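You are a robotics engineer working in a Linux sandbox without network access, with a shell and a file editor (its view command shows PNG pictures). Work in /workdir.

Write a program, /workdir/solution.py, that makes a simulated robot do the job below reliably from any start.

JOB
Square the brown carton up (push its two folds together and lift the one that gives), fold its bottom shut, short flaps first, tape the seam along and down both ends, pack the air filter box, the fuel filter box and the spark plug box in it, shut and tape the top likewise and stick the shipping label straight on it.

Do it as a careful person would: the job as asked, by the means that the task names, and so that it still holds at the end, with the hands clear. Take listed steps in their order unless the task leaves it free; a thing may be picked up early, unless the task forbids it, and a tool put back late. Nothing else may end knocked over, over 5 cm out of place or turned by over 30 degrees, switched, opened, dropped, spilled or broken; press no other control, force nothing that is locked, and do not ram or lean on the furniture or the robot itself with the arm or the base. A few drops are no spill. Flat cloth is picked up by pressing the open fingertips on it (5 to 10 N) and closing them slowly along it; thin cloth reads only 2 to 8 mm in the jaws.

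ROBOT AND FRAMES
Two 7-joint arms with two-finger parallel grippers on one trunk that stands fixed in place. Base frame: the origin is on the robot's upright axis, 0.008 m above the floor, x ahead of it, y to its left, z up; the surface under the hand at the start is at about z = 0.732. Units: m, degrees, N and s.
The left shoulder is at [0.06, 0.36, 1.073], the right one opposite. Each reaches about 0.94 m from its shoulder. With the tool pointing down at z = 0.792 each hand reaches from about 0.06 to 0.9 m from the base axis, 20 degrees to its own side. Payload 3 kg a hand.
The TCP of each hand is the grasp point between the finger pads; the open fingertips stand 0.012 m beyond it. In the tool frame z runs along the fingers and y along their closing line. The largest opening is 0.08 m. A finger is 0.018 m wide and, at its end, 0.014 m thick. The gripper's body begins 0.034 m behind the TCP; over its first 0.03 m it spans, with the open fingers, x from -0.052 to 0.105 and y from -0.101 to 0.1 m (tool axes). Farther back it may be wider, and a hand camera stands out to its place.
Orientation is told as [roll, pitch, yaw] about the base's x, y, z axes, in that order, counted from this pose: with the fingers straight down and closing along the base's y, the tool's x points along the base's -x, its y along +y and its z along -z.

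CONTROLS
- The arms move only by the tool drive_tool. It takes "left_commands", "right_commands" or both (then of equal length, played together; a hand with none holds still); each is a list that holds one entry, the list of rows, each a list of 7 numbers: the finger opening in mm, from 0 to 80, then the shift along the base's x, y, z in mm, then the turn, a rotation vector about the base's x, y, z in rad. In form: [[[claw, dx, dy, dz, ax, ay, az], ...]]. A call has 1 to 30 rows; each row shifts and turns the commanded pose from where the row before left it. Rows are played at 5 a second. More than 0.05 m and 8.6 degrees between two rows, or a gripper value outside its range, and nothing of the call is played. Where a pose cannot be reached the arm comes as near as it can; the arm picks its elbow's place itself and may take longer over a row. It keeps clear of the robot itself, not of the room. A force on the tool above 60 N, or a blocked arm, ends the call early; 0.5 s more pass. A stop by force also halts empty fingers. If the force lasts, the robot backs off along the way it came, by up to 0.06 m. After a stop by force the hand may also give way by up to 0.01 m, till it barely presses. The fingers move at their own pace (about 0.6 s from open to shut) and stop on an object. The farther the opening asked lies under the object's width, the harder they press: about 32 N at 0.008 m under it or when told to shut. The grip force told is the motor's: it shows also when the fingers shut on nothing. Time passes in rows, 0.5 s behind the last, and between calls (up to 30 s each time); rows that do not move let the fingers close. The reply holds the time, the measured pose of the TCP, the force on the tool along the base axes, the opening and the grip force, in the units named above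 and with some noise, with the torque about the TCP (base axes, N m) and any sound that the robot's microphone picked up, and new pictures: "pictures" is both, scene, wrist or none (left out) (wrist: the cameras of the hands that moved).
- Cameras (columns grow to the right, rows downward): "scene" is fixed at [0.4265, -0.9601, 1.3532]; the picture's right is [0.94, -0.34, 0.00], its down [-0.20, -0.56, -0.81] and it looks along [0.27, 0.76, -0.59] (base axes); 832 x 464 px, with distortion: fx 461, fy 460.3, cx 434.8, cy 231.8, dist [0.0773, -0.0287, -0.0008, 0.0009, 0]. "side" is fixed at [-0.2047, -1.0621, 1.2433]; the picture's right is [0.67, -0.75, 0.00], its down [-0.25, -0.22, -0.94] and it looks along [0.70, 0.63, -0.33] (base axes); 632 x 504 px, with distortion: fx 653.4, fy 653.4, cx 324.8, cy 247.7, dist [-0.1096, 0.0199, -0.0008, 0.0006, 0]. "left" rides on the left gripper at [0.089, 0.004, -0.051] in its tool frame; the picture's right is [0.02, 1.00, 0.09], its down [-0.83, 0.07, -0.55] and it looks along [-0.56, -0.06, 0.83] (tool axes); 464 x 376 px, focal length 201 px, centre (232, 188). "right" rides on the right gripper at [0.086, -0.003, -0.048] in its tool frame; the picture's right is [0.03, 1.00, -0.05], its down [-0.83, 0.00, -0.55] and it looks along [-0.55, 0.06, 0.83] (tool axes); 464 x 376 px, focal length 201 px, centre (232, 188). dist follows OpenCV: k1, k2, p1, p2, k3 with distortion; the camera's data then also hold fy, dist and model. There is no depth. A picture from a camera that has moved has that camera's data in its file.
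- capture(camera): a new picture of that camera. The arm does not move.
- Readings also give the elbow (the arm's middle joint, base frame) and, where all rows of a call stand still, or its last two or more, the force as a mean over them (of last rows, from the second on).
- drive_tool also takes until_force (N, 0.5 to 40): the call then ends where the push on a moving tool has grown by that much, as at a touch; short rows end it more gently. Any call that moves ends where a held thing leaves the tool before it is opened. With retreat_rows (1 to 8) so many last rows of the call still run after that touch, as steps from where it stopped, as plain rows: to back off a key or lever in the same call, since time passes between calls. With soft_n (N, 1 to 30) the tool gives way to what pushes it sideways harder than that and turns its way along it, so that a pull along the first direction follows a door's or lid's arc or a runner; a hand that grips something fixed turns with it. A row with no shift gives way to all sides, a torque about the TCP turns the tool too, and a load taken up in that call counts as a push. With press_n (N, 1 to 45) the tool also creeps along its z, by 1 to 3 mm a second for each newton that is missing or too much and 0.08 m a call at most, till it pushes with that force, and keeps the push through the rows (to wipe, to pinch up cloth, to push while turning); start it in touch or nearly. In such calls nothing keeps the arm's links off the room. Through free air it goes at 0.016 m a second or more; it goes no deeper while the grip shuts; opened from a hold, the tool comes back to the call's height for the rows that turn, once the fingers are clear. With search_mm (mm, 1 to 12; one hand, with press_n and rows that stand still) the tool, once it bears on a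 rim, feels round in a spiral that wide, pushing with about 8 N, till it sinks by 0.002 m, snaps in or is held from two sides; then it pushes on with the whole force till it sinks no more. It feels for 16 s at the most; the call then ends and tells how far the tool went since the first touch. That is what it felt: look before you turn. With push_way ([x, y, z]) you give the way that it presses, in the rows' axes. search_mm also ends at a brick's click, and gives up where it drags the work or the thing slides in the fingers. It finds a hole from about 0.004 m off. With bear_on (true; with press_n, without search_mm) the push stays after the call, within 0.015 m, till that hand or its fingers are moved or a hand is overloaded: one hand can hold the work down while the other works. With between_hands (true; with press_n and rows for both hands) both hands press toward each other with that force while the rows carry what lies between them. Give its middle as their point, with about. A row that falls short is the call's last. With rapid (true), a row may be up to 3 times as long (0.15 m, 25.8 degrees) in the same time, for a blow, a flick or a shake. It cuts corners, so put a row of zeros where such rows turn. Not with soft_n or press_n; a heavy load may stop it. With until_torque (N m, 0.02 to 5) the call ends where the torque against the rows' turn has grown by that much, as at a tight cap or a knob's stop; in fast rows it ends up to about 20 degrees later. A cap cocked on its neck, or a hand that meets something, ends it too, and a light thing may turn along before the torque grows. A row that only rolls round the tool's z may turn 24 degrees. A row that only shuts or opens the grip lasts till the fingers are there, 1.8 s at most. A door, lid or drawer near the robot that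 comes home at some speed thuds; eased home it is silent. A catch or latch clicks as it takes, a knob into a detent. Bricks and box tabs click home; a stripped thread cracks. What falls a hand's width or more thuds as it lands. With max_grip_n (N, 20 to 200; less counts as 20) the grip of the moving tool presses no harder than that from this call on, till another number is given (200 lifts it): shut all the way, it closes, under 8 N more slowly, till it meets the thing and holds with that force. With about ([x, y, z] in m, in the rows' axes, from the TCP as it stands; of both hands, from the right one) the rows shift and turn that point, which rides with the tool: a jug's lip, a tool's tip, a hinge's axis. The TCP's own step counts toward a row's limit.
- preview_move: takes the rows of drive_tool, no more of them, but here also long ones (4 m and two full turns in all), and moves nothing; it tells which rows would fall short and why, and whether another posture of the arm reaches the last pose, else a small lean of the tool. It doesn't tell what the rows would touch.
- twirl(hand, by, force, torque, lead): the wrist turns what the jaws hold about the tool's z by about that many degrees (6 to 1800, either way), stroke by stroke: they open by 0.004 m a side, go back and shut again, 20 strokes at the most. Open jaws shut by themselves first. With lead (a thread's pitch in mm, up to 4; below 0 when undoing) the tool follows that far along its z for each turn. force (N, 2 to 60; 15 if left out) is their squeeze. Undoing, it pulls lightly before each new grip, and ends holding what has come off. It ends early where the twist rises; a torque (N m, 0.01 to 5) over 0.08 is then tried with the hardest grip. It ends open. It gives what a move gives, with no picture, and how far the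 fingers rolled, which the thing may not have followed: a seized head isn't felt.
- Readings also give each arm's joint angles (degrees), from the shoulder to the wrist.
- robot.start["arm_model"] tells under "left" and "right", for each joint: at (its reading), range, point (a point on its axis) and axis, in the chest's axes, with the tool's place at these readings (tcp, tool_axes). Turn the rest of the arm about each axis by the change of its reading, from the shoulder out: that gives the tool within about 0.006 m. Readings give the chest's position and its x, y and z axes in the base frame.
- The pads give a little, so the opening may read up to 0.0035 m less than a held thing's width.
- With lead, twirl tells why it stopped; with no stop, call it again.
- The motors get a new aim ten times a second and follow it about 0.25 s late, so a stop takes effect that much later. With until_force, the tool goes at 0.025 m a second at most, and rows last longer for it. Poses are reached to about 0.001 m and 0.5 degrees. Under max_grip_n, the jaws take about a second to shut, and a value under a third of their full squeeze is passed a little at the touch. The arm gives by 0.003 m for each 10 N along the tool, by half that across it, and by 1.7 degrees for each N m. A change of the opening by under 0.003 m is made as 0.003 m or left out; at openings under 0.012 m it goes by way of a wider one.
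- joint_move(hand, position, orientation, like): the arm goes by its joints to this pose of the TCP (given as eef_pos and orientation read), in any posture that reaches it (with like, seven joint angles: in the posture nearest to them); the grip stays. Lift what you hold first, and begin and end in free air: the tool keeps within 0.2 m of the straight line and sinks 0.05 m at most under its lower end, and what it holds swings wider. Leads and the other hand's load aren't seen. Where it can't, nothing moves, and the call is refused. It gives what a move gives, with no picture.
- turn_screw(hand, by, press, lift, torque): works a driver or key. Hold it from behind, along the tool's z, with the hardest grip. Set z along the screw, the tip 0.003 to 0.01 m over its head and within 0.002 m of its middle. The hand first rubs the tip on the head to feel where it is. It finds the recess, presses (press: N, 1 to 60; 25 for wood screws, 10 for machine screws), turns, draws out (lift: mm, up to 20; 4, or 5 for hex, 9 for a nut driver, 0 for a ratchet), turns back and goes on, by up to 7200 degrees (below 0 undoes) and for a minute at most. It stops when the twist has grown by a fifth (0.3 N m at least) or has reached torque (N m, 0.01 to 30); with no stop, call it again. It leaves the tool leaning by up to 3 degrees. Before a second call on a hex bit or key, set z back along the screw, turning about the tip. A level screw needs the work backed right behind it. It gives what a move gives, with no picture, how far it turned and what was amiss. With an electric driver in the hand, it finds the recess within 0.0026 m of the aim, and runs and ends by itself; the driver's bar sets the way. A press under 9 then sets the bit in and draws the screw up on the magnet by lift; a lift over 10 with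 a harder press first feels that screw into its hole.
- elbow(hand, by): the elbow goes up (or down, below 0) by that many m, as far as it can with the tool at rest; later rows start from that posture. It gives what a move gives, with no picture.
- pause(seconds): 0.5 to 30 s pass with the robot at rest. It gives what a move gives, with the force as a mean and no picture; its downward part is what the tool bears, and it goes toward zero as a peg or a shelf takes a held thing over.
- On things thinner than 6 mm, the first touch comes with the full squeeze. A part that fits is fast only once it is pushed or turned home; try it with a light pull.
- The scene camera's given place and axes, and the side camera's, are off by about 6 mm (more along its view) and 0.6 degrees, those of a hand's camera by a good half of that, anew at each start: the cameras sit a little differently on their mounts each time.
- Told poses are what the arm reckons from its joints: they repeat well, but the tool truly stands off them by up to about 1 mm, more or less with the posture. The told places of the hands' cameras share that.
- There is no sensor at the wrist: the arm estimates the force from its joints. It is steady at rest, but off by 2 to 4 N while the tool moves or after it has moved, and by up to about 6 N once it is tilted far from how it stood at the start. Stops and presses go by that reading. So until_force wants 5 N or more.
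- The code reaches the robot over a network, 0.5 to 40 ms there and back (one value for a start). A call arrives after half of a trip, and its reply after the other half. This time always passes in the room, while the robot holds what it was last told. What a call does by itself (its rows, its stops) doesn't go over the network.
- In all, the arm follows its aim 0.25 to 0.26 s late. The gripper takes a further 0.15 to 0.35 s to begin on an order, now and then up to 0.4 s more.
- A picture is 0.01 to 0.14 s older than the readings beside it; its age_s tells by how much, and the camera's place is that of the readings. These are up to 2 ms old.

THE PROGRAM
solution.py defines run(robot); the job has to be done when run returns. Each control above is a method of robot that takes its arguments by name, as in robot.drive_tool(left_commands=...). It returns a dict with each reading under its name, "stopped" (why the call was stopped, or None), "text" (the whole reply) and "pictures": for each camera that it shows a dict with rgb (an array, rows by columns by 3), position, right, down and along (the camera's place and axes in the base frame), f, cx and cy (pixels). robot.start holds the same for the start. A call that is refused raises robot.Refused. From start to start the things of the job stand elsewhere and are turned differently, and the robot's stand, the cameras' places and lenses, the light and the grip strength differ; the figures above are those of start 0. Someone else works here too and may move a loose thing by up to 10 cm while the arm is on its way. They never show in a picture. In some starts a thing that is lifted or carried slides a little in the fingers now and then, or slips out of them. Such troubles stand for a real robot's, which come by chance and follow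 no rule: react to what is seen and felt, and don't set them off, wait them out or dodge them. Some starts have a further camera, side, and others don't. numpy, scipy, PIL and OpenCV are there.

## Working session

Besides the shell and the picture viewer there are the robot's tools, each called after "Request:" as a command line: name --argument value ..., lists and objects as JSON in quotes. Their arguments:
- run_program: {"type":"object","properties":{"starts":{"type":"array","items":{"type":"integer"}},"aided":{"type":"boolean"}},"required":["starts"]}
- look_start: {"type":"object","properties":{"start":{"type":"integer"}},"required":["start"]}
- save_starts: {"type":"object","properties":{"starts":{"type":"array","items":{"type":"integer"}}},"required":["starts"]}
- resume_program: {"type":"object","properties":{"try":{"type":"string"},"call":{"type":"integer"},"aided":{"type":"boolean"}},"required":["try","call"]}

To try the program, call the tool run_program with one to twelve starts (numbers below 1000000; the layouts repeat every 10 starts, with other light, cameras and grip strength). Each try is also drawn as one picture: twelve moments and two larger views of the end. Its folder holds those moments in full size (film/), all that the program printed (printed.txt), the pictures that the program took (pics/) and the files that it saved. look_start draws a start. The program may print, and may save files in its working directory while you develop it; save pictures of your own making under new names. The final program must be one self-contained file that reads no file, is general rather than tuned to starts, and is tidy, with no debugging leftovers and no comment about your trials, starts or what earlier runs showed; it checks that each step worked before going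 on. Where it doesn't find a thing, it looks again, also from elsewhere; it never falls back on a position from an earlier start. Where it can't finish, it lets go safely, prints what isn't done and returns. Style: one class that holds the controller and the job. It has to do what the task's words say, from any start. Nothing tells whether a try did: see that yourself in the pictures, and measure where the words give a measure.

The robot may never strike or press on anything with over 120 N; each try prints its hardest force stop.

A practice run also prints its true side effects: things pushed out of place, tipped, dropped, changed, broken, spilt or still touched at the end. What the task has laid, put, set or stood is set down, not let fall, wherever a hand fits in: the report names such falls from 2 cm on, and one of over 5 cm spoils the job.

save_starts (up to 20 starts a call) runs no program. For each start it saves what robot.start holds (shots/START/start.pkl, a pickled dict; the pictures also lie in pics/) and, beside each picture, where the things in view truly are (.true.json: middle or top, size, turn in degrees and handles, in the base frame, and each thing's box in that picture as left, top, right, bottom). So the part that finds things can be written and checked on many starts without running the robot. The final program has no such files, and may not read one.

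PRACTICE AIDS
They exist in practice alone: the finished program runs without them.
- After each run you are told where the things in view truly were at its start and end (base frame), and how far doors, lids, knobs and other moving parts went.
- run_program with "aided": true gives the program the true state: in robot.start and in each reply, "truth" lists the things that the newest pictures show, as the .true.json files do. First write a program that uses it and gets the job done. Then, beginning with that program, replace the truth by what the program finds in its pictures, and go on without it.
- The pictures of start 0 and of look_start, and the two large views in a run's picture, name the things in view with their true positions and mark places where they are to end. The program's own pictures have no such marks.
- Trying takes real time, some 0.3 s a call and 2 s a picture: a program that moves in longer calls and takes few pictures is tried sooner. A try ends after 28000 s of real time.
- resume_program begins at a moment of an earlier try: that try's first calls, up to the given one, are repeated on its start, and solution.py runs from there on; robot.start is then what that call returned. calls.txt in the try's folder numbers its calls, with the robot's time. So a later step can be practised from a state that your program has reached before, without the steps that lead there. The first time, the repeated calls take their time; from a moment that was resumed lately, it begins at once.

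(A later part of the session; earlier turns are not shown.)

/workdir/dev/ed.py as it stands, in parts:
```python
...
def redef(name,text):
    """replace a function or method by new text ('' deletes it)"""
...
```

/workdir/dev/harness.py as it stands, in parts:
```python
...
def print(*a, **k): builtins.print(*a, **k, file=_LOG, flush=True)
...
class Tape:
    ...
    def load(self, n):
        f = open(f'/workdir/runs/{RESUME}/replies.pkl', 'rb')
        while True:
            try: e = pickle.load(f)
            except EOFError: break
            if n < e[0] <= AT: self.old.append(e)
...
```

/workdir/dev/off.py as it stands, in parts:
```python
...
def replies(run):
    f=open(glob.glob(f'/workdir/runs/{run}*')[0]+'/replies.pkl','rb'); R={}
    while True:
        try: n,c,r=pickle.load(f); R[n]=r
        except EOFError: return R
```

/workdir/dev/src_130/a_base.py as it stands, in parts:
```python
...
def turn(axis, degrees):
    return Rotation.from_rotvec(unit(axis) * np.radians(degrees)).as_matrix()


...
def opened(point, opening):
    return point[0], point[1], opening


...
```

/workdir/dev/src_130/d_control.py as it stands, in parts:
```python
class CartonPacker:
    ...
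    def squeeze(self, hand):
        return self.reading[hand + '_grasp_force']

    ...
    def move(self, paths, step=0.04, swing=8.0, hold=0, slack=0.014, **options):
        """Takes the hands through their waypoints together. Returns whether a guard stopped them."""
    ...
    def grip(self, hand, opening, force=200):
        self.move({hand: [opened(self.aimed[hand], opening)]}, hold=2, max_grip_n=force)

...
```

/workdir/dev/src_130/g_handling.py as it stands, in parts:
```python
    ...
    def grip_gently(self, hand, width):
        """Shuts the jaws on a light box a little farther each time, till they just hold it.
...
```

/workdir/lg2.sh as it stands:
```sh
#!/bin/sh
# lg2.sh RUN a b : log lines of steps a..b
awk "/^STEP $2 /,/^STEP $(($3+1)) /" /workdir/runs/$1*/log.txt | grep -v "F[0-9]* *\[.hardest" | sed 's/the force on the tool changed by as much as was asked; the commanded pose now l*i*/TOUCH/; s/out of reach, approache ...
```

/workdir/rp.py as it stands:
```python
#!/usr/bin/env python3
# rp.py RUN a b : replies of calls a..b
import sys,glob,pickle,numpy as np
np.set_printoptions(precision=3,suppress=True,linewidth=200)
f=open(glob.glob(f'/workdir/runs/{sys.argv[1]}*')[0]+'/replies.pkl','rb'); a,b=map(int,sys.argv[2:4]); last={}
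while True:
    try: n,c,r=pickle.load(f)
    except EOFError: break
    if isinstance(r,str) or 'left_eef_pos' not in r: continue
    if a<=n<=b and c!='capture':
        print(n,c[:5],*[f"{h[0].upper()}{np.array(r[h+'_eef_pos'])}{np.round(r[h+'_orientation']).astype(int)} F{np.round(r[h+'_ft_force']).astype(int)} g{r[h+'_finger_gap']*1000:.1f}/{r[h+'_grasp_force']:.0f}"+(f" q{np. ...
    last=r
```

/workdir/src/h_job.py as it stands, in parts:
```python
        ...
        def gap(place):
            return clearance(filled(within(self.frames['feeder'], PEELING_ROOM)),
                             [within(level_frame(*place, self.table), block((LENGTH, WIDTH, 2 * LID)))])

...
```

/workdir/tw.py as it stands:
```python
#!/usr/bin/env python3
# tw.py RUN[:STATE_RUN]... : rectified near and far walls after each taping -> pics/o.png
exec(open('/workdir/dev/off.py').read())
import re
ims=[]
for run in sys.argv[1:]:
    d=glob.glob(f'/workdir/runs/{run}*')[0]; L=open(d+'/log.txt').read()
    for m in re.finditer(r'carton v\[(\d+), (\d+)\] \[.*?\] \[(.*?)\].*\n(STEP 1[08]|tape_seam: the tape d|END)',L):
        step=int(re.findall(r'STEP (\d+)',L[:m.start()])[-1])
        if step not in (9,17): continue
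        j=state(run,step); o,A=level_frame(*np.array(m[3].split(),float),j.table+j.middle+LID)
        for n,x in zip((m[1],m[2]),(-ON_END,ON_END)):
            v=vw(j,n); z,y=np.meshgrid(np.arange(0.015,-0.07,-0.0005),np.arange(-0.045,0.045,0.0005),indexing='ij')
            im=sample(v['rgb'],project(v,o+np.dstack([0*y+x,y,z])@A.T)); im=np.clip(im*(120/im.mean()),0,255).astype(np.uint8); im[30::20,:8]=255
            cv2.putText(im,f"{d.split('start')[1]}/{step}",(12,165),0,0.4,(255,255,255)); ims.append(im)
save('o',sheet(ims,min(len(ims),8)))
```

```bash
cd /workdir; W=190 ./lg2.sh 130_start143 1 1; W=190 ./lg2.sh 130_start143 13 13; ./rp.py 130_start143 444 466
```

```text
STEP 1 making room (call 42, t 94, cpu 14)
 [46] spark v[44, 46] [0.99] [ 0.747 0.299 174.304] [1.] true at [ 0.3 0.4 13.7] yaw 0.7 scale 1.012 tilt 0
 [49] spark v[49] [0.93] [ 0.748 0.296 174.741] [1.01] true at [ 1.1 -3.4 13.7] yaw 0.3 scale 1.012 tilt 0
 [61] release spa 28.4 gap 28.1 F 4.7
 [64] spark v[64] [0.96] [ 0.758 0.358 174.195] [1.01] true at [ 2.5 -3.7 13.7] yaw -0.2 scale 1.012 tilt 0
 [68] air fi v[66, 68] [0.98] [ 0.659 0.207 -112.064] [1.] true at [ 1.1 0.4 19.7] yaw 0.1 scale 1.009 tilt 0
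 [71] air fi v[71] [1.0] [ 0.661 0.204 -112.039] [1.01] true at [-1. -2.3 19.7] yaw 0.0 scale 1.009 tilt 0
clear_away: the fingers met something over the air filter box
 [80] air fi v[78, 80] [0.14, 0.91, 0.58] [ 0.715 0.212 -111.603] [1.] true at [ 0.4 0.1 19.7] yaw 0.6 scale 1.009 tilt 0
 [80] drag air to [ 0.683 0.236 -111.603]
 [83] air fi v[83] [1.0] [ 0.716 0.209 -111.211] [1.01] true at [-2.9 -2.1 19.7] yaw 0.2 scale 1.009 tilt 0
 [92] air fi v[92] [1.0] [ 0.683 0.236 -112.388] [1.01] true at [-1.9 -2.8 19.7] yaw 0.4 scale 1.009 tilt 0
 [94] air fi v[94] [1.0] [ 0.683 0.238 -112.373] [1.01] true at [-0.4 -2.3 19.7] yaw 0.4 scale 1.009 tilt 0
 [110] release air 55.7 gap 54.7 F 8.1
 [113] air fi v[113] [1.0] [ 0.662 0.432 -112.348] [1.01] true at [-0.5 -2.3 19.7] yaw 0.3 scale 1.009 tilt 0
 [117] fuel f v[115, 117] [0.93] [ 0.793 0.192 -71.175] [0.99] true at [ 2.1 -1.2 19.7] yaw 0.2 scale 1.014 tilt 0
 [117] drag fue to [ 0.781 0.23 -71.175]
 [120] fuel f v[120] [1.0] [ 0.795 0.187 -71.579] [1.] true at [-3.3 -0.6 19.7] yaw 0.6 scale 1.014 tilt 0
 [129] fuel f v[129] [1.0] [ 0.78 0.229 -71.082] [1.] true at [-3.7 0.2 19.7] yaw 0.1 scale 1.014 tilt 0
 [131] fuel f v[131] [0.92] [ 0.778 0.229 -71.236] [1.01] true at [-3.3 2.1 19.7] yaw 0.2 scale 1.014 tilt 0
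 [145] release fue 42.3 gap 42.2 F 3.4
 [148] fuel f v[148] [0.98] [ 0.851 0.408 -71.459] [1.01] true at [-2.9 1.3 19.7] yaw -0.5 scale 1.014 tilt 0
STEP 2 drawing the carton near (call 148, t 281, cpu 29)
STEP 13 packing the air filter box (call 437, t 933, cpu 46)
 [441] carton v[439, 441] [0.83] [ 0.669 -0.088 -12.962] [ 91.2 -51.7 0.5 -50. 0.3] true th 89.2 at [ 0. -1.7 51.9] yaw 0.3 tilt 0.0 flaps [-52, 0, -51, 0]
 [445] air fi v[443, 445] [0.98] [ 0.66 0.434 -112.285] [1.01] true at [ 0.9 0.8 19.7] yaw 0.3 scale 1.009 tilt 0
 [448] air fi v[448] [1.0] [ 0.662 0.431 -112.424] [1.01] true at [-0.7 -2.3 19.7] yaw 0.4 scale 1.009 tilt 0
 [459] drive_tool F2 ['heard: crack']
 [475] carton v[475] [0.94] [ 0.668 -0.093 -12.65 ] [ 90.5 -56. -1.5 -50. -1.5] true th 89.2 at [ 0.6 3.8 51.9] yaw -0.0 tilt 0.0 flaps [-52, 0, -51, 0]
 [477] release air 55.7 gap 49.8 F 3.5
 [481] air fi v[481] [0.62, 0.62, 0.62, 0.35] [ 0.669 -0.106 76.989] [1.01] true at [ 3. -4.1 16.9] yaw 0.0 scale 1.009 tilt 0
STEP 14 packing the fuel filter box (call 481, t 1003, cpu 48)
444 joint L[0.586 0.562 1.005][  2 -24 -67] F[1 1 1] g80.2/0 R[0.591 0.302 1.008][ -7 -23  64] F[0 0 0] g80.2/0 
446 joint R[ 0.45 -0.42  1.04][0 0 0] F[ 0 -1 -1] g80.2/0 
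447 joint L[0.66  0.436 0.866][   0   27 -112] F[0 1 0] g80.2/0 
449 drive L[0.662 0.434 0.806][   0   27 -112] F[0 1 2] g80.2/0 
450 drive L[0.662 0.433 0.776][   0   27 -112] F[0 1 1] g80.2/0 
452 drive L[0.662 0.433 0.776][   0   27 -112] F[0 1 1] g61.9/0 
453 drive L[0.663 0.434 0.776][   0   27 -112] F[0 0 0] g57.0/0 
454 drive L[0.663 0.434 0.776][   0   27 -112] F[0 1 0] g61.9/0 
455 drive L[0.662 0.434 0.776][   0   27 -112] F[-1  0  0] g55.9/0 
456 drive L[0.662 0.433 0.776][   0   27 -112] F[-1  0  1] g61.9/0 
457 drive L[0.662 0.434 0.776][   0   27 -112] F[-1 -1  2] g55.5/2 
458 drive L[0.662 0.434 0.776][   0   27 -112] F[-1 -1  2] g61.6/0 
459 drive L[0.662 0.433 0.776][   0   27 -112] F[-1 -1  2] g53.6/0  heard: crack
460 drive L[0.662 0.433 0.776][   0   27 -112] F[-1 -1  2] g61.6/0 
461 drive L[0.662 0.433 0.776][   0   27 -112] F[-1 -1  2] g52.4/0 
462 drive L[0.662 0.433 0.776][   0   27 -112] F[-1 -1  2] g61.6/0 
463 drive L[0.662 0.433 0.776][   0   27 -112] F[-1 -2  2] g51.7/0 
464 drive L[0.662 0.433 0.776][   0   27 -112] F[-1 -2  1] g61.6/0 
465 drive L[0.662 0.433 0.776][   0   27 -112] F[-1 -3  2] g50.5/0 
466 drive L[0.662 0.433 0.776][   0   27 -112] F[-1 -3  2] g61.6/0 
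```

```bash
cd /workdir && cat rp.py gp.py
```

```text
#!/usr/bin/env python3
# rp.py RUN a b : replies of calls a..b
import sys,glob,pickle,numpy as np
np.set_printoptions(precision=3,suppress=True,linewidth=200)
f=open(glob.glob(f'/workdir/runs/{sys.argv[1]}*')[0]+'/replies.pkl','rb'); a,b=map(int,sys.argv[2:4]); last={}
while True:
    try: n,c,r=pickle.load(f)
    except EOFError: break
    if isinstance(r,str) or 'left_eef_pos' not in r: continue
    if a<=n<=b and c!='capture':
        print(n,c[:5],*[f"{h[0].upper()}{np.array(r[h+'_eef_pos'])}{np.round(r[h+'_orientation']).astype(int)} F{np.round(r[h+'_ft_force']).astype(int)} g{r[h+'_finger_gap']*1000:.1f}/{r[h+'_grasp_force']:.0f}"+(f" q{np.round(r[h+'_joint angles']).astype(int)}" if len(sys.argv)>4 else '') for h in('left','right') if n==a or np.abs(np.r_[r[h+'_eef_pos'],r[h+'_finger_gap']]-np.r_[last[h+'_eef_pos'],last[h+'_finger_gap']]).max()>0.0008],(r['stopped'] or '')[:50],*[l for l in r['text'].splitlines() if 'heard' in l])
    last=r
#!/usr/bin/env python3
# gp.py NNN : box grips: true width, ask, gap/force
import sys,glob,pickle,numpy as np
T=pickle.load(open('/workdir/dev/truth.pkl','rb'))
for d in sorted(glob.glob(f'/workdir/runs/{sys.argv[1]}*')):
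    s=int(d.split('start')[1]); st=max(glob.glob(d+'/step*.pkl'),key=lambda f:int(f.split('step')[-1][:-4])); sq=pickle.load(open(st,'rb'))['squeezes']
    W={n:sorted(T[s%10][n]['size'])[1]*1000 for n in ('spark plug box','fuel filter box','air filter box')}
    out={n:[] for n in W}; f=open(d+'/replies.pkl','rb'); last=None; full={}
    while True:
        try: n,c,r=pickle.load(f)
        except EOFError: break
        if isinstance(r,str) or c!='drive_tool': continue
        for h in('left','right'):
            g=r[h+'_finger_gap']*1000; full[h]=max(full.get(h,0),r[h+'_grasp_force'])
            if last and last[h+'_finger_gap']*1000>g+12 and np.abs(np.subtract(r[h+'_eef_pos'],last[h+'_eef_pos'])).max()<0.004:
                for k,w in W.items():
                    if w-(4.5 if 'spark' in k else 7)<g<w+2 and abs(g-22)>1: out[k].append(f"[{n}]{h[0]}{w-g:.1f}/{r[h+'_grasp_force']:.0f}"+'!'*bool(r['stopped'])+'CRACK'*('crack' in r['text']))
        last=r
    print(d[-11:],{h[0]:round(v) for h,v in full.items()},*[f"{k[:3]} {W[k]:.0f} ask-{W[k]-sq.get(k,np.nan):.1f} "+' '.join(v[:4]) for k,v in out.items()],sep=' | ')
```

```bash
cd /workdir && sed -n '455,460p' runs/130_start143/calls.txt | cut -c1-300; ls runs/130_start143 | grep -v '^v[0-9]\|^step' ; python3 - <<'EOF'
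import pickle
f=open('/workdir/runs/130_start143/replies.pkl','rb')
while True:
    try: n,c,r=pickle.load(f)
    except EOFError: break
    if not isinstance(r,str) and c=='drive_tool' and (452<=n<=477 or 97<=n<=110): print(n, round(r['t'],1), r['left_finger_gap'], r['left_grasp_force'], end=' | ')
    if not isinstance(r,str) and c=='drive_tool' and r['left_grasp_force']>15 and n<260: print('\nfull',n, r['left_finger_gap'], r['left_grasp_force'],r['right_grasp_force'], end='')
EOF
ls dev | tr '\n' ' '
```

```text
455 956.2 s drive_tool
456 957.7 s drive_tool
457 959.2 s drive_tool
458 960.5 s drive_tool
459 962.7 s drive_tool
460 964.2 s drive_tool
calls.txt
film
film.png
log.txt
pics
printed.txt
replies.pkl
solution.py

full 85 0.0 37.1 0.1
full 86 0.0 37.4 0.1
full 87 0.0 37.5 0.1
full 88 0.0 37.3 0.1
full 89 0.0 38.0 0.198 192.2 0.0619 0.1 | 99 193.7 0.057 0.1 | 100 195.2 0.0619 0.1 | 101 196.7 0.0559 0.1 | 102 198.2 0.0619 0.0 | 103 199.8 0.0555 1.3 | 104 201.1 0.0616 0.0 | 105 203.1 0.0547 8.1 | 106 204.2 0.0547 8.9 | 107 205.1 0.0547 8.5 | 108 207.8 0.0547 8.1 | 109 208.9 0.0547 8.3 | 110 211.0 0.0547 8.1 | 
full 122 0.0 39.8 0.0
full 123 0.0 39.6 0.1
full 124 0.0 39.6 0.0
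full 125 0.0 40.0 0.0
full 126 0.0 39.7 0.0
full 226 0.0034 17.8 21.1
full 227 0.0034 18.4 21.4
full 228 0.0034 18.0 21.3452 951.9 0.0619 0.1 | 453 953.4 0.057 0.1 | 454 954.7 0.0619 0.1 | 455 956.2 0.0559 0.1 | 456 957.7 0.0619 0.1 | 457 959.2 0.0555 2.1 | 458 960.5 0.0616 0.2 | 459 962.7 0.0536 0.0 | 460 964.2 0.0616 0.1 | 461 965.7 0.0524 0.0 | 462 967.2 0.0616 0.1 | 463 968.7 0.0517 0.0 | 464 970.2 0.0616 0.1 | 465 971.7 0.0505 0.0 | 466 973.0 0.0616 0.0 | 467 974.5 0.0498 1.7 | 468 976.0 0.0619 0.0 | 469 977.5 0.0498 4.5 | 470 978.7 0.0498 3.9 | 471 980.1 0.0498 3.9 | 472 986.6 0.0498 3.8 | 473 987.5 0.0498 4.0 | 474 989.1 0.0498 3.6 | 476 990.7 0.0498 3.4 | 477 998.2 0.0498 3.5 | c1.py col.py cs.py e1.py e10.py e11.py e12.py e13.py e14.py e15.py e16.py e17.py e18.py e19.py e2.py e20.py e21.py e22.py e23.py e24.py e25.py e26.py e27.py e28.py e3.py e4.py e5.py e6.py e7.py e8.py e9.py ed.py feas.py flap.py g1.py g2.py g3.py g4.py g5.py gg.py gun.py h1.py h2.py h3.py harness.py hs.py ih.py inhand.pkl kin.py lib.py live.py map.py off.py p1.py p5.py p6.py p7.py p8.py pc.py pl.py plan.py reach.py replay.py rl.py s1.py sl.py src_118 src_123 src_125 src_130 sv.py t1.py th.py tj.py truth.pkl turn.py v1.py v2.py vis.py worlds.pkl x1.py x2.py x3.py x4.py x5.py x6.py x7.py x8.py 
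```

```bash
cd /workdir && cat > dev/gs.py <<'EOF'
# gs.py NNN.. : gentle grips: the staircase (gap/force), duration of the last step, least force in the carry, slips
import sys,glob,pickle,numpy as np
rows=[]
for d in sorted(sum((glob.glob(f'/workdir/runs/{a}*') for a in sys.argv[1:]),[])):
    try: f=open(d+'/replies.pkl','rb')
    except OSError: continue
    R=[]
    while True:
        try: n,c,r=pickle.load(f)
        except EOFError: break
        if not isinstance(r,str) and c!='capture' and 'left_eef_pos' in r: R.append((n,c,{k:v for k,v in r.items() if k not in('pictures','truth')}))
    for h in('left','right'):
        g=np.array([r[h+'_finger_gap']*1000 for _,_,r in R]); F=np.array([r[h+'_grasp_force'] for _,_,r in R]); t=np.array([r['t'] for _,_,r in R]); P=np.array([r[h+'_eef_pos'] for _,_,r in R])
        i=1
        while i<len(R)-1:
            def closing(i): return i<len(R) and 3.5<g[i-1]-g[i]<13 and 20<g[i]<62 and np.abs(P[i]-P[i-1]).max()<0.002 and R[i][1]=='drive_tool' and P[i][2]<0.9
            if closing(i):
                S=[i]
                while closing(S[-1]+2): S.append(S[-1]+2)
                e=S[-1]; k=e
                while k+1<len(R) and abs(g[k+1]-g[e])<3 and not 'left the tool' in (R[k][2]['stopped'] or ''): k+=1
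                rows.append(dict(run=d[14:],n=R[e][0],h=h[0],full=F.max(),steps=[(g[s-1],g[s],F[s],t[s]-t[s-1]) for s in S],Fmin=F[e:k+1].min(),Fmed=np.median(F[e:k+1]),slip='left the tool' in (R[k][2]['stopped'] or ''),crack=any('crack' in R[s][2]['text'] for s in range(i,k+1))))
                i=e
            i+=1
pickle.dump(rows,open('/tmp/gs.pkl','wb')); print(len(rows))
EOF
python3 dev/gs.py 096 097 098 10 11 12 130; python3 - <<'EOF'
import pickle,numpy as np
rows=pickle.load(open('/tmp/gs.pkl','rb'))
def show(r): print(r['run'],r['n'],r['h'],'full %.0f'%r['full'],' '.join('%.1f>%.1f/%.1f(%.1f)'%s for s in r['steps'][-3:]),'Fmed %.1f'%r['Fmed'],'SLIP'*r['slip'],'CRACK'*r['crack'])
F=np.array([r['steps'][-1][2] for r in rows]); print(np.histogram(F,[0,1,2.2,2.6,3,4,5,6,7,8,10,15,100]))
print('slips'); [show(r) for r in rows if r['slip']]
print('hard/crack'); [show(r) for r in rows if r['crack'] or r['steps'][-1][2]>6.5]
print('weak'); [show(r) for r in rows if r['Fmed']<2.45 and not r['slip']]
EOF
```

```text
390
(array([ 17,   0,  51,  53, 124,  93,  42,   5,   3,   2,   0,   0]), array([  0. ,   1. ,   2.2,   2.6,   3. ,   4. ,   5. ,   6. ,   7. ,
         8. ,  10. ,  15. , 100. ]))
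slips
097_start32 68 l full 44 31.8>26.7/0.0(1.5) 31.8>26.5/3.1(1.5) Fmed 3.1 SLIP 
097_start33 371 l full 44 61.4>56.4/0.0(1.6) 61.4>55.6/1.8(1.5) 61.6>55.4/4.1(1.6) Fmed 0.1 SLIP 
097_start33 390 l full 44 61.6>56.7/0.2(1.5) 61.6>55.9/1.4(1.6) 60.8>55.4/4.3(1.5) Fmed 4.0 SLIP 
097_start33 459 l full 44 48.1>42.9/0.7(1.5) 48.1>42.6/3.7(1.5) Fmed 3.6 SLIP 
098_start33 459 l full 56 48.1>42.9/0.7(1.5) 48.1>42.6/3.7(1.5) Fmed 3.6 SLIP 
100_start38 67 l full 46 32.8>26.8/1.7(1.5) 33.0>26.8/5.0(1.5) Fmed 5.0 SLIP 
109_start101 371 r full 49 31.9>26.0/0.1(1.5) 31.9>25.6/3.1(1.5) Fmed 2.8 SLIP 
109_start102 89 l full 6 44.8>40.0/0.2(1.5) 44.8>39.6/3.9(1.5) Fmed 3.9 SLIP 
109_start102 108 l full 6 44.8>40.0/0.0(1.5) 44.8>39.6/4.1(1.5) Fmed 4.1 SLIP 
109_start109 426 l full 44 35.9>31.0/0.1(1.5) 35.9>30.0/1.2(1.5) 35.9>29.8/5.4(1.6) Fmed 4.9 SLIP 
118_start115 550 l full 24 64.0>58.2/1.0(1.6) 64.2>58.0/1.8(1.5) 63.8>57.8/2.6(1.5) Fmed 2.4 SLIP 
123_start125 51 l full 33 49.9>45.1/0.1(1.6) 49.9>44.5/2.2(1.5) 50.6>44.2/7.4(1.5) Fmed 7.0 SLIP 
123_start125 72 l full 33 49.9>45.1/0.0(1.5) 49.9>44.5/1.5(1.5) 50.6>44.2/6.7(1.5) Fmed 6.7 SLIP 
130_start140 520 r full 25 45.5>39.1/0.8(1.5) 45.0>38.9/1.9(1.5) 44.8>38.3/3.6(1.5) Fmed 3.7 SLIP 
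130_start144 546 l full 61 60.0>55.1/0.1(1.5) 60.0>54.1/0.1(1.5) 60.0>53.6/3.6(1.5) Fmed 3.6 SLIP 
130_start144 601 l full 61 46.6>41.7/0.0(1.5) 46.6>41.0/1.9(1.5) 46.9>41.0/5.4(1.5) Fmed 5.2 SLIP 
hard/crack
123_start125 51 l full 33 49.9>45.1/0.1(1.6) 49.9>44.5/2.2(1.5) 50.6>44.2/7.4(1.5) Fmed 7.0 SLIP 
123_start125 72 l full 33 49.9>45.1/0.0(1.5) 49.9>44.5/1.5(1.5) 50.6>44.2/6.7(1.5) Fmed 6.7 SLIP 
123_start125 93 l full 33 49.9>45.1/0.1(1.5) 49.9>44.5/1.7(1.5) 50.6>44.2/7.0(1.5) Fmed 7.0  
123_start125 496 l full 33 49.9>45.1/0.1(1.5) 49.9>44.5/1.4(1.5) 50.6>44.2/6.9(1.5) Fmed 7.0  
123_start127 76 l full 35 49.9>45.0/0.1(1.5) 49.9>44.5/2.2(1.5) 50.6>44.0/7.1(1.5) Fmed 6.7  
125_start135 443 l full 36 50.0>45.0/0.0(1.6) 50.0>44.6/1.9(1.5) 49.7>44.3/8.5(1.5) Fmed 8.7  
130_start143 105 l full 43 61.9>55.9/0.1(1.5) 61.9>55.5/1.3(1.6) 61.6>54.7/8.1(2.0) Fmed 8.2  
130_start143 469 l full 43 61.6>50.5/0.0(1.5) 61.6>49.8/1.7(1.5) 61.9>49.8/4.5(1.5) Fmed 3.8  CRACK
130_start146 100 l full 52 46.9>41.6/0.1(2.0) 46.9>41.6/0.0(1.6) 46.9>40.9/6.9(1.5) Fmed 6.8  
130_start148 115 r full 39 45.7>40.7/0.0(1.6) 45.7>40.3/1.8(1.5) 46.4>40.0/6.7(1.5) Fmed 6.3  
weak
097_start20 151 l full 27 32.0>26.9/0.1(1.5) 32.0>26.2/0.9(1.5) 32.3>25.8/2.5(1.5) Fmed 2.3  
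097_start20 528 l full 27 44.5>39.4/0.0(1.5) 44.5>38.8/0.5(1.5) 44.9>38.4/2.5(1.6) Fmed 2.2  
097_start32 91 l full 44 45.0>40.0/0.3(1.5) 45.0>39.5/2.3(1.5) Fmed 2.3  
097_start36 47 l full 48 33.0>28.1/0.1(1.5) 33.0>27.4/2.9(1.5) Fmed 2.2  
097_start36 83 l full 48 46.9>40.9/1.8(1.6) 46.9>39.6/0.0(2.0) 46.9>38.9/2.3(1.5) Fmed 2.0  
100_start31 360 r full 23 31.9>26.1/0.1(1.6) 31.9>25.8/2.5(1.5) Fmed 2.0  
109_start101 51 l full 37 55.9>52.0/0.1(1.5) 55.9>51.0/0.2(1.6) 55.9>50.5/2.6(1.5) Fmed 2.3  
109_start101 446 r full 49 43.9>39.0/0.4(1.5) 43.9>38.5/2.8(1.5) Fmed 2.4  
109_start102 69 l full 6 32.0>27.2/0.1(1.5) 32.0>26.4/2.3(1.5) Fmed 2.4  
109_start103 71 l full 22 62.1>57.0/0.1(1.6) 62.1>56.0/0.0(1.5) 62.1>55.5/2.7(1.5) Fmed 1.9  
109_start104 70 l full 44 46.6>41.8/0.1(1.5) 46.6>40.9/2.4(1.5) Fmed 2.0  
109_start105 99 l full 5 36.0>30.0/0.0(1.5) 36.0>29.6/2.3(1.6) Fmed 1.6  
111_start102 365 l full 43 32.0>27.2/0.1(1.5) 32.0>26.4/2.5(1.5) Fmed 2.4  
111_start105 76 l full 21 35.6>30.8/0.0(1.5) 35.6>29.6/0.1(1.5) 35.6>29.6/2.3(1.6) Fmed 2.3  
111_start105 97 l full 21 49.6>45.6/0.2(1.5) 49.6>44.6/0.1(1.5) 49.6>44.2/2.3(1.5) Fmed 1.9  
111_start105 412 l full 21 64.0>58.8/0.0(1.5) 64.0>58.2/0.6(1.5) 64.2>58.0/2.4(1.6) Fmed 2.3  
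111_start109 381 l full 44 35.5>30.6/0.1(1.5) 35.5>30.0/2.3(1.5) Fmed 2.3  
114_start112 97 l full 24 46.0>39.9/0.0(1.5) 46.0>39.5/1.5(1.6) 45.6>39.5/2.5(1.5) Fmed 2.4  
114_start112 401 l full 24 57.8>52.1/0.8(1.6) 58.1>52.1/2.2(1.5) 57.8>52.1/2.4(1.5) Fmed 2.4  
114_start113 85 l full 30 61.0>56.0/0.1(1.6) 61.0>55.3/1.0(1.5) 61.2>54.7/2.5(1.5) Fmed 1.9  
114_start113 120 l full 30 48.1>42.9/0.1(1.5) 48.1>42.2/0.8(1.6) 48.3>41.8/2.7(1.6) Fmed 2.4  
114_start115 74 l full 23 35.6>29.8/0.3(1.5) 34.7>29.5/2.5(1.5) Fmed 1.8  
114_start118 461 r full 58 46.0>40.8/0.0(1.5) 46.0>40.4/2.6(1.6) Fmed 2.2  
118_start115 99 l full 24 50.0>45.0/0.0(1.6) 50.0>44.4/0.7(1.5) 50.4>44.2/2.5(1.5) Fmed 2.0  
121_start115 319 l full 5 64.0>58.2/0.2(1.5) 64.2>57.8/1.7(1.5) 63.8>57.8/2.3(1.6) Fmed 2.4  
123_start122 50 l full 43 58.1>52.8/0.1(1.6) 58.1>52.1/0.6(1.5) 58.1>51.7/2.3(1.6) Fmed 2.4  
123_start126 374 l full 26 32.9>27.9/0.1(1.6) 32.9>27.6/1.5(1.6) 33.5>27.3/2.3(1.5) Fmed 2.4  
123_start127 468 l full 35 64.6>59.7/0.0(1.6) 64.6>58.9/0.2(1.5) 64.8>58.2/2.3(1.5) Fmed 2.3  
123_start127 498 l full 35 49.9>45.0/0.0(1.5) 49.9>44.5/2.4(1.5) Fmed 2.2  
123_start128 55 l full 59 58.3>51.5/2.1(1.5) 58.5>50.8/1.6(1.5) 57.8>50.2/2.3(1.5) Fmed 2.3  
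123_start128 440 l full 59 57.8>51.7/0.1(1.5) 57.8>50.8/1.0(1.5) 57.8>50.0/2.3(1.5) Fmed 2.3  
123_start129 108 l full 29 51.0>45.9/0.0(1.5) 51.0>45.0/0.0(1.6) 50.1>44.7/2.3(1.6) Fmed 2.3  
123_start129 416 l full 29 63.9>60.0/0.1(1.6) 63.9>59.1/0.5(1.6) 63.9>58.5/2.3(1.5) Fmed 2.0  
125_start132 76 l full 28 44.9>40.0/0.1(1.6) 44.9>39.5/1.7(1.5) 45.5>39.3/2.7(1.5) Fmed 0.1  
125_start136 49 l full 23 33.7>28.7/0.1(1.5) 33.7>27.7/0.0(1.5) 33.7>27.4/2.5(1.5) Fmed 2.4  
125_start136 84 l full 23 46.9>41.9/0.2(1.5) 46.9>41.3/1.3(1.6) 47.2>41.3/2.8(1.5) Fmed 2.3  
125_start138 47 l full 5 67.9>58.0/0.0(1.4) Fmed 0.0  
125_start138 87 l full 5 32.8>22.6/0.1(1.5) 32.8>21.7/0.0(1.6) 32.8>20.6/0.0(1.5) Fmed 0.0  
125_start138 124 l full 5 32.8>22.9/0.2(1.6) 32.8>22.0/0.2(1.5) 32.8>20.9/0.0(1.5) Fmed 0.0  
125_start138 161 l full 5 31.9>22.9/0.1(1.5) 31.9>22.0/0.0(1.5) 31.9>20.9/0.1(1.6) Fmed 0.1  
125_start138 198 l full 5 31.9>22.9/0.1(1.5) 31.9>22.0/0.1(1.5) 31.9>20.9/0.1(1.5) Fmed 0.1  
125_start138 237 l full 5 31.9>22.9/0.0(1.5) 31.9>22.0/0.0(1.5) 31.9>20.9/0.1(1.6) Fmed 0.1  
125_start138 274 l full 5 32.8>22.9/0.1(1.5) 32.8>22.0/0.0(1.5) 32.8>20.9/0.1(1.6) Fmed 0.1  
125_start138 311 l full 5 31.9>22.9/0.1(1.6) 31.9>22.0/0.1(1.5) 31.9>20.9/0.1(1.5) Fmed 0.1  
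125_start138 348 l full 5 32.8>22.6/0.1(1.5) 32.8>21.7/0.1(1.5) 32.8>20.6/0.1(1.6) Fmed 0.1  
125_start138 387 l full 5 31.9>22.9/0.1(1.6) 31.9>22.0/0.1(1.5) 31.9>20.9/0.1(1.5) Fmed 0.1  
125_start138 431 l full 5 31.9>22.9/0.1(1.5) 31.9>22.0/0.1(1.5) 31.9>20.9/0.1(1.6) Fmed 0.1  
125_start138 468 l full 5 32.8>22.6/0.1(1.5) 32.8>21.7/0.1(1.6) 32.8>20.6/0.0(1.5) Fmed 0.0  
125_start138 507 l full 5 32.5>22.6/0.0(1.5) 32.5>21.5/0.0(1.6) 32.5>20.6/0.1(1.5) Fmed 0.1  
125_start138 544 l full 5 31.9>22.9/0.0(1.6) 31.9>22.0/0.0(1.5) 31.9>20.9/0.1(1.6) Fmed 0.1  
125_start138 581 l full 5 31.9>22.9/0.1(1.5) 31.9>22.0/0.2(1.5) 31.9>20.9/0.1(1.5) Fmed 0.1  
125_start138 625 l full 5 32.5>22.6/0.1(2.0) 32.5>21.5/0.0(1.6) 32.5>20.6/0.1(1.5) Fmed 0.1  
125_start138 662 l full 5 32.8>22.6/0.0(1.5) 32.8>21.7/0.2(1.6) 32.8>20.6/0.0(1.5) Fmed 0.0  
125_start139 52 l full 17 65.0>59.1/0.2(1.5) 65.1>58.8/1.6(1.6) 64.8>58.7/2.6(1.5) Fmed 2.3  
130_start140 90 r full 25 45.0>39.2/0.2(1.5) 45.2>38.9/1.3(1.5) 44.8>38.9/2.5(1.5) Fmed 2.0  
130_start140 153 r full 25 32.0>27.0/0.0(1.5) 32.0>26.3/0.5(1.5) 32.2>26.1/2.8(1.5) Fmed 2.4  
130_start140 444 r full 25 32.0>27.0/0.2(1.5) 32.0>26.3/0.6(1.5) 32.2>26.1/2.3(1.5) Fmed 2.0  
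130_start140 549 r full 25 44.8>39.1/0.5(1.5) 45.0>38.7/0.9(1.5) 44.6>38.5/2.6(1.5) Fmed 2.2  
130_start145 450 l full 24 64.0>58.3/0.6(1.5) 64.3>57.8/1.8(1.5) 63.7>57.5/2.3(1.6) Fmed 2.3  
130_start146 433 l full 52 46.9>41.9/0.0(1.5) 46.9>41.3/2.3(1.5) Fmed 2.0  
130_start149 59 l full 43 36.0>30.9/0.1(1.5) 36.0>30.0/0.6(1.5) 36.0>29.7/2.8(1.5) Fmed 2.3  
```

```bash
cd /workdir && python3 - <<'EOF'
import pickle,numpy as np
rows=[r for r in pickle.load(open('/tmp/gs.pkl','rb')) if r['steps'][-1][2]>1]
print('steps',np.bincount([len(r['steps']) for r in rows]))
print('first F',np.sort([round(r['steps'][0][2],1) for r in rows])[-25:])
exec(open('dev/ed.py').read())
redef('grip_gently','''    def grip_gently(self, hand, width):
        """Shuts the jaws on a light box a millimetre farther each time, till they just hold it.

        They go by whole millimetres from where they stand; easing the order off at once keeps them from pressing on.
        """
        point, reached = self.aimed[hand], 1.02 * width + 0.7
        for enough in np.linspace(2.4, 1.4, 12):
            self.grip(hand, width + 6)
            target = 1000 * self.gap(hand) - round(1000 * self.gap(hand) - reached + 1)
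            self.move({hand: [(point[0], point[1] @ turn(Y, 1.15), target), opened(point, target + 1.3)]}, hold=3)
            reached = 1000 * self.gap(hand)
            if self.squeeze(hand) > enough:
                return
''')
EOF
grep -n -A16 "def grip_gently" src/g_handling.py | tail -5; W=170 ./lg2.sh 130_start144 9 9; ./rp.py 130_start144 236 243;  ./rp.py 130_start144 284 292; ./rp.py 130_start144 546 548;  ./rp.py 130_start140 520 523
```

```text
steps [  0   0  77 193  84  16   1   1   0   1]
first F [0.4 0.4 0.4 0.4 0.5 0.5 0.5 0.5 0.5 0.5 0.5 0.5 0.5 0.6 0.7 0.7 0.7 0.8
 0.9 1.  1.3 1.5 1.6 1.7 1.7]
23-                return
24-
25-    def reach_for(self, name, choose):
26-        """Sets the open fingers round a thing, by the grip that choose() gives for it as it lies. Returns the hand and the grip."""
27-        doubted, confirmed = None, False
STEP 9 taping the bottom (call 221, t 497, cpu 21)
 [227] gun v[224, 227] [0.97] [ 0.728 -0.543 -13.758] [] true at [-1.8 0.5 28.6] yaw -0.2
 [229] gun v[229] [1.0] [ 0.727 -0.542 -14.55 ] [] true at [-0.6 -0.3 28.6] yaw 0.6
 [237] gun v[237] [1.0] [ 0.727 -0.542 -14.532] [] true at [-0.7 -0.7 28.6] yaw 0.5
 [243] drive_tool F6 stopped in row 30 (right hand): the held thing left the tool; the commanded pose is now the measured one ['heard: thud']
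fetch_gun: it slipped out of the fingers
 [251] gun v[248, 251] [0.03, 0.66] [ 1.009 -0.223 178.788] [] true at [ 1. -0.5 20.6] yaw 0.2
 [251] drag gun to [ 0.815 -0.271 178.788]
 [253] gun v[253] [0.68] [ 1.012 -0.227 179.77 ] [] true at [ 2.3 2.2 20.6] yaw -1.8
 [263] gun v[263] [0.75] [ 0.818 -0.275 177.459] [] true at [ 2.6 0.7 28.6] yaw -0.5
 [265] gun v[265] [0.54, 0.93, 0.13, 0.54, 0.13] [ 0.814 -0.275 177.645] [] true at [-0.7 0.4 28.6] yaw -0.6
 [277] gun v[277] [0.69] [ 0.701 -0.44 92.559] [] true at [-1.4 0.7 20.6] yaw -0.6
 [279] gun v[279] [0.64] [ 0.701 -0.441 92.756] [] true at [ 0.5 0.6 20.6] yaw -0.8
 [285] gun v[285] [0.65] [ 0.7 -0.439 92.66 ] [] true at [-1.9 0.3 20.6] yaw -0.7
 [292] drive_tool F4 stopped in row 9 (right hand): the held thing left the tool; the commanded pose is now the measured one []
fetch_gun: it slipped out of the fingers
 [300] gun v[297, 300] [0.01] NOT FOUND
 [308] gun v[302, 304, 306, 308] [0.13, 0.89, 0.31, 0.34, 0.22] [ 0.659 -0.225 -92.019] [] true at [ 0.3 -1.2 28.6] yaw 1.0
 [310] gun v[310] [0.97] [ 0.658 -0.225 -91.721] [] true at [-0.5 -0.5 28.6] yaw 0.7
 [318] gun v[318] [1.0] [ 0.658 -0.224 -91.882] [] true at [ 0.5 -0.3 28.6] yaw 0.9
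 [329] gun v[329] [0.98] [ 0.661 -0.48 -92.625] [] true at [-0.4 -0.2 28.6] yaw 0.6
 [331] gun v[331] [1.0] [ 0.661 -0.48 -92.677] [] true at [-0.2 -0.5 28.6] yaw 0.7
 [339] gun v[339] [1.0] [ 0.661 -0.48 -92.729] [] true at [-0.1 -0.3 28.6] yaw 0.7
 [347] elbow F6 ['right hand OOR: row 1']
 [351] carton v[349, 351] [0.64, 0.85] [ 0.617 -0.009 -15.302] [87.5 54.1 88.8 52.3 90. ] true th 87.4 at [ -0.8 0.6 125.5] yaw 0.3 tilt 0.0 flaps [53, 89, 53, 94]
fetch_gun: the carton has been moved
 [359] gun v[359] [0.98] [ 0.662 -0.48 -93.522] [] true at [ 0.3 -0.5 28.6] yaw 0.5
 [365] gun v[363, 365] [0.93] [ 0.662 -0.48 -93.351] [] true at [-0.3 -0.9 28.6] yaw 0.4
 [372] confirm 0.70 3
 [383] carton v[379, 383] [0.83] [ 0.656 -0.013 -7.378] [88. 54.3 88.9 53.6 90. ] true th 87.5 at [ -0.3 0.3 125.5] yaw -0.0 tilt 0.0 flaps [53, 89, 53, 94]
 [385] gun v[385] [1.0] [ 0.662 -0.48 -93.581] [] true at [ 0.3 -0.6 28.6] yaw 0.6
 [393] gun v[393] [1.0] [ 0.661 -0.48 -93.51 ] [] true at [ 0.2 -0.5 28.6] yaw 0.5
 [401] elbow F8 ['right hand OOR: row 1']
 [405] carton v[403, 405] [0.88] [ 0.657 -0.014 -7.742] [87.6 54.3 88.9 51.4 90. ] true th 87.5 at [ -1.7 1. 125.6] yaw 0.3 tilt 0.1 flaps [53, 89, 53, 94]
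 [407] grip v[407] [0.91, 0.91, 0.91, 0.91, 0.9, 0.9, 0.91, 0.9, 0.91, 0.91, 0.91, 0.91, 0.46, 0.46, 0.47, 0.48] [1.4 0. 0.3] 0.1
 [412] confirm 0.96 2
 [442] gun v[442] [0.97] [ 0.663 -0.479 -93.464] [] true at [ 0.6 0. 28.6] yaw 0.5
 [447] carton v[444, 447] [0.81] [ 0.658 -0.012 -6.454] [87.8 91. 90. 88.8 90. ] true th 87.5 at [ -0.7 -0.1 125.6] yaw -0.5 tilt 0.0 flaps [90, 91, 90, 94]
STEP 10 turning the carton over (call 447, t 903, cpu 55)
236 drive L[0.45 0.42 1.04][0 0 0] F[0 0 1] g79.7/0 R[ 0.776 -0.555  0.865][  0  -8 -14] F[-1 -1  0] g79.9/0 
238 drive R[ 0.777 -0.555  0.806][  0  -8 -14] F[-2  0  0] g70.9/0 
239 drive R[ 0.777 -0.555  0.774][  0  -8 -14] F[-1 -1  1] g58.8/0 
240 drive R[ 0.777 -0.555  0.774][  0  -8 -14] F[-1 -1  2] g21.9/61 
241 drive R[ 0.777 -0.554  0.799][  0  -8 -14] F[-2  0 -4] g21.9/61 
242 drive R[ 0.777 -0.555  0.865][  0  -8 -14] F[ 0  0 -5] g21.9/62 
243 drive R[ 0.846 -0.042  1.176][  6  81 -91] F[-6  0 -1] g0.0/46 stopped in row 30 (right hand): the held thing lef heard: thud
284 drive L[0.837 0.026 1.015][  0 -23 -58] F[-3  0  1] g79.7/0 R[ 0.703 -0.482  0.862][ 0 -8 93] F[0 0 2] g80.1/0 
286 drive R[ 0.702 -0.48   0.801][ 0 -8 93] F[ 1 -1 -1] g60.0/0 
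287 drive R[ 0.703 -0.48   0.772][ 0 -8 93] F[-2  0 -1] g60.0/0 
288 drive R[ 0.703 -0.48   0.772][ 0 -8 93] F[-3  0 -1] g21.9/61 
289 drive R[ 0.702 -0.479  0.796][ 0 -8 93] F[ 1  0 -4] g21.9/62 
290 drive R[ 0.702 -0.479  1.068][  0 -61  93] F[-3 -1 -4] g21.9/19 
291 drive R[ 0.697 -0.36   1.015][ 0  1 93] F[1 0 4] g21.9/19 
292 drive R[ 0.693 -0.279  0.957][ 0  0 93] F[ 0  0 -1] g9.9/0 stopped in row 9 (right hand): the held thing left
546 drive L[0.586 0.312 0.773][   0   27 -167] F[ 0  4 -1] g53.6/4 R[ 0.45  -0.419  1.04 ][0 0 0] F[ 0 -4  0] g80.1/0 
547 drive L[0.586 0.313 0.798][   0   27 -167] F[-1  2 -2] g53.6/4 
548 drive L[0.586 0.313 0.919][   0   27 -167] F[-1  2 -1] g53.0/0 stopped in row 4 (left hand): the held thing left 
520 drive L[0.45 0.42 1.04][0 0 0] F[ 1 -2 -2] g79.9/0 R[0.635 0.143 0.758][  0  27 170] F[-1  1  2] g38.3/4 
521 drive R[0.636 0.143 0.782][  0  27 170] F[-2  0  1] g38.3/4 
522 drive R[0.636 0.142 0.972][  0  27 170] F[-3 -1  0] g38.3/5 
523 drive R[0.644 0.064 0.964][-13   5 105] F[-1  0  2] g36.7/0 stopped in row 11 (right hand): the held thing lef heard: thud
```

```bash
cd /workdir && ./tw.py 130_start14{0,1,2,3,4,5,6,7,8,9} && python3 -c "
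from PIL import Image; print(Image.open('pics/o.png').size)"
```

```text
(1440, 850)
```

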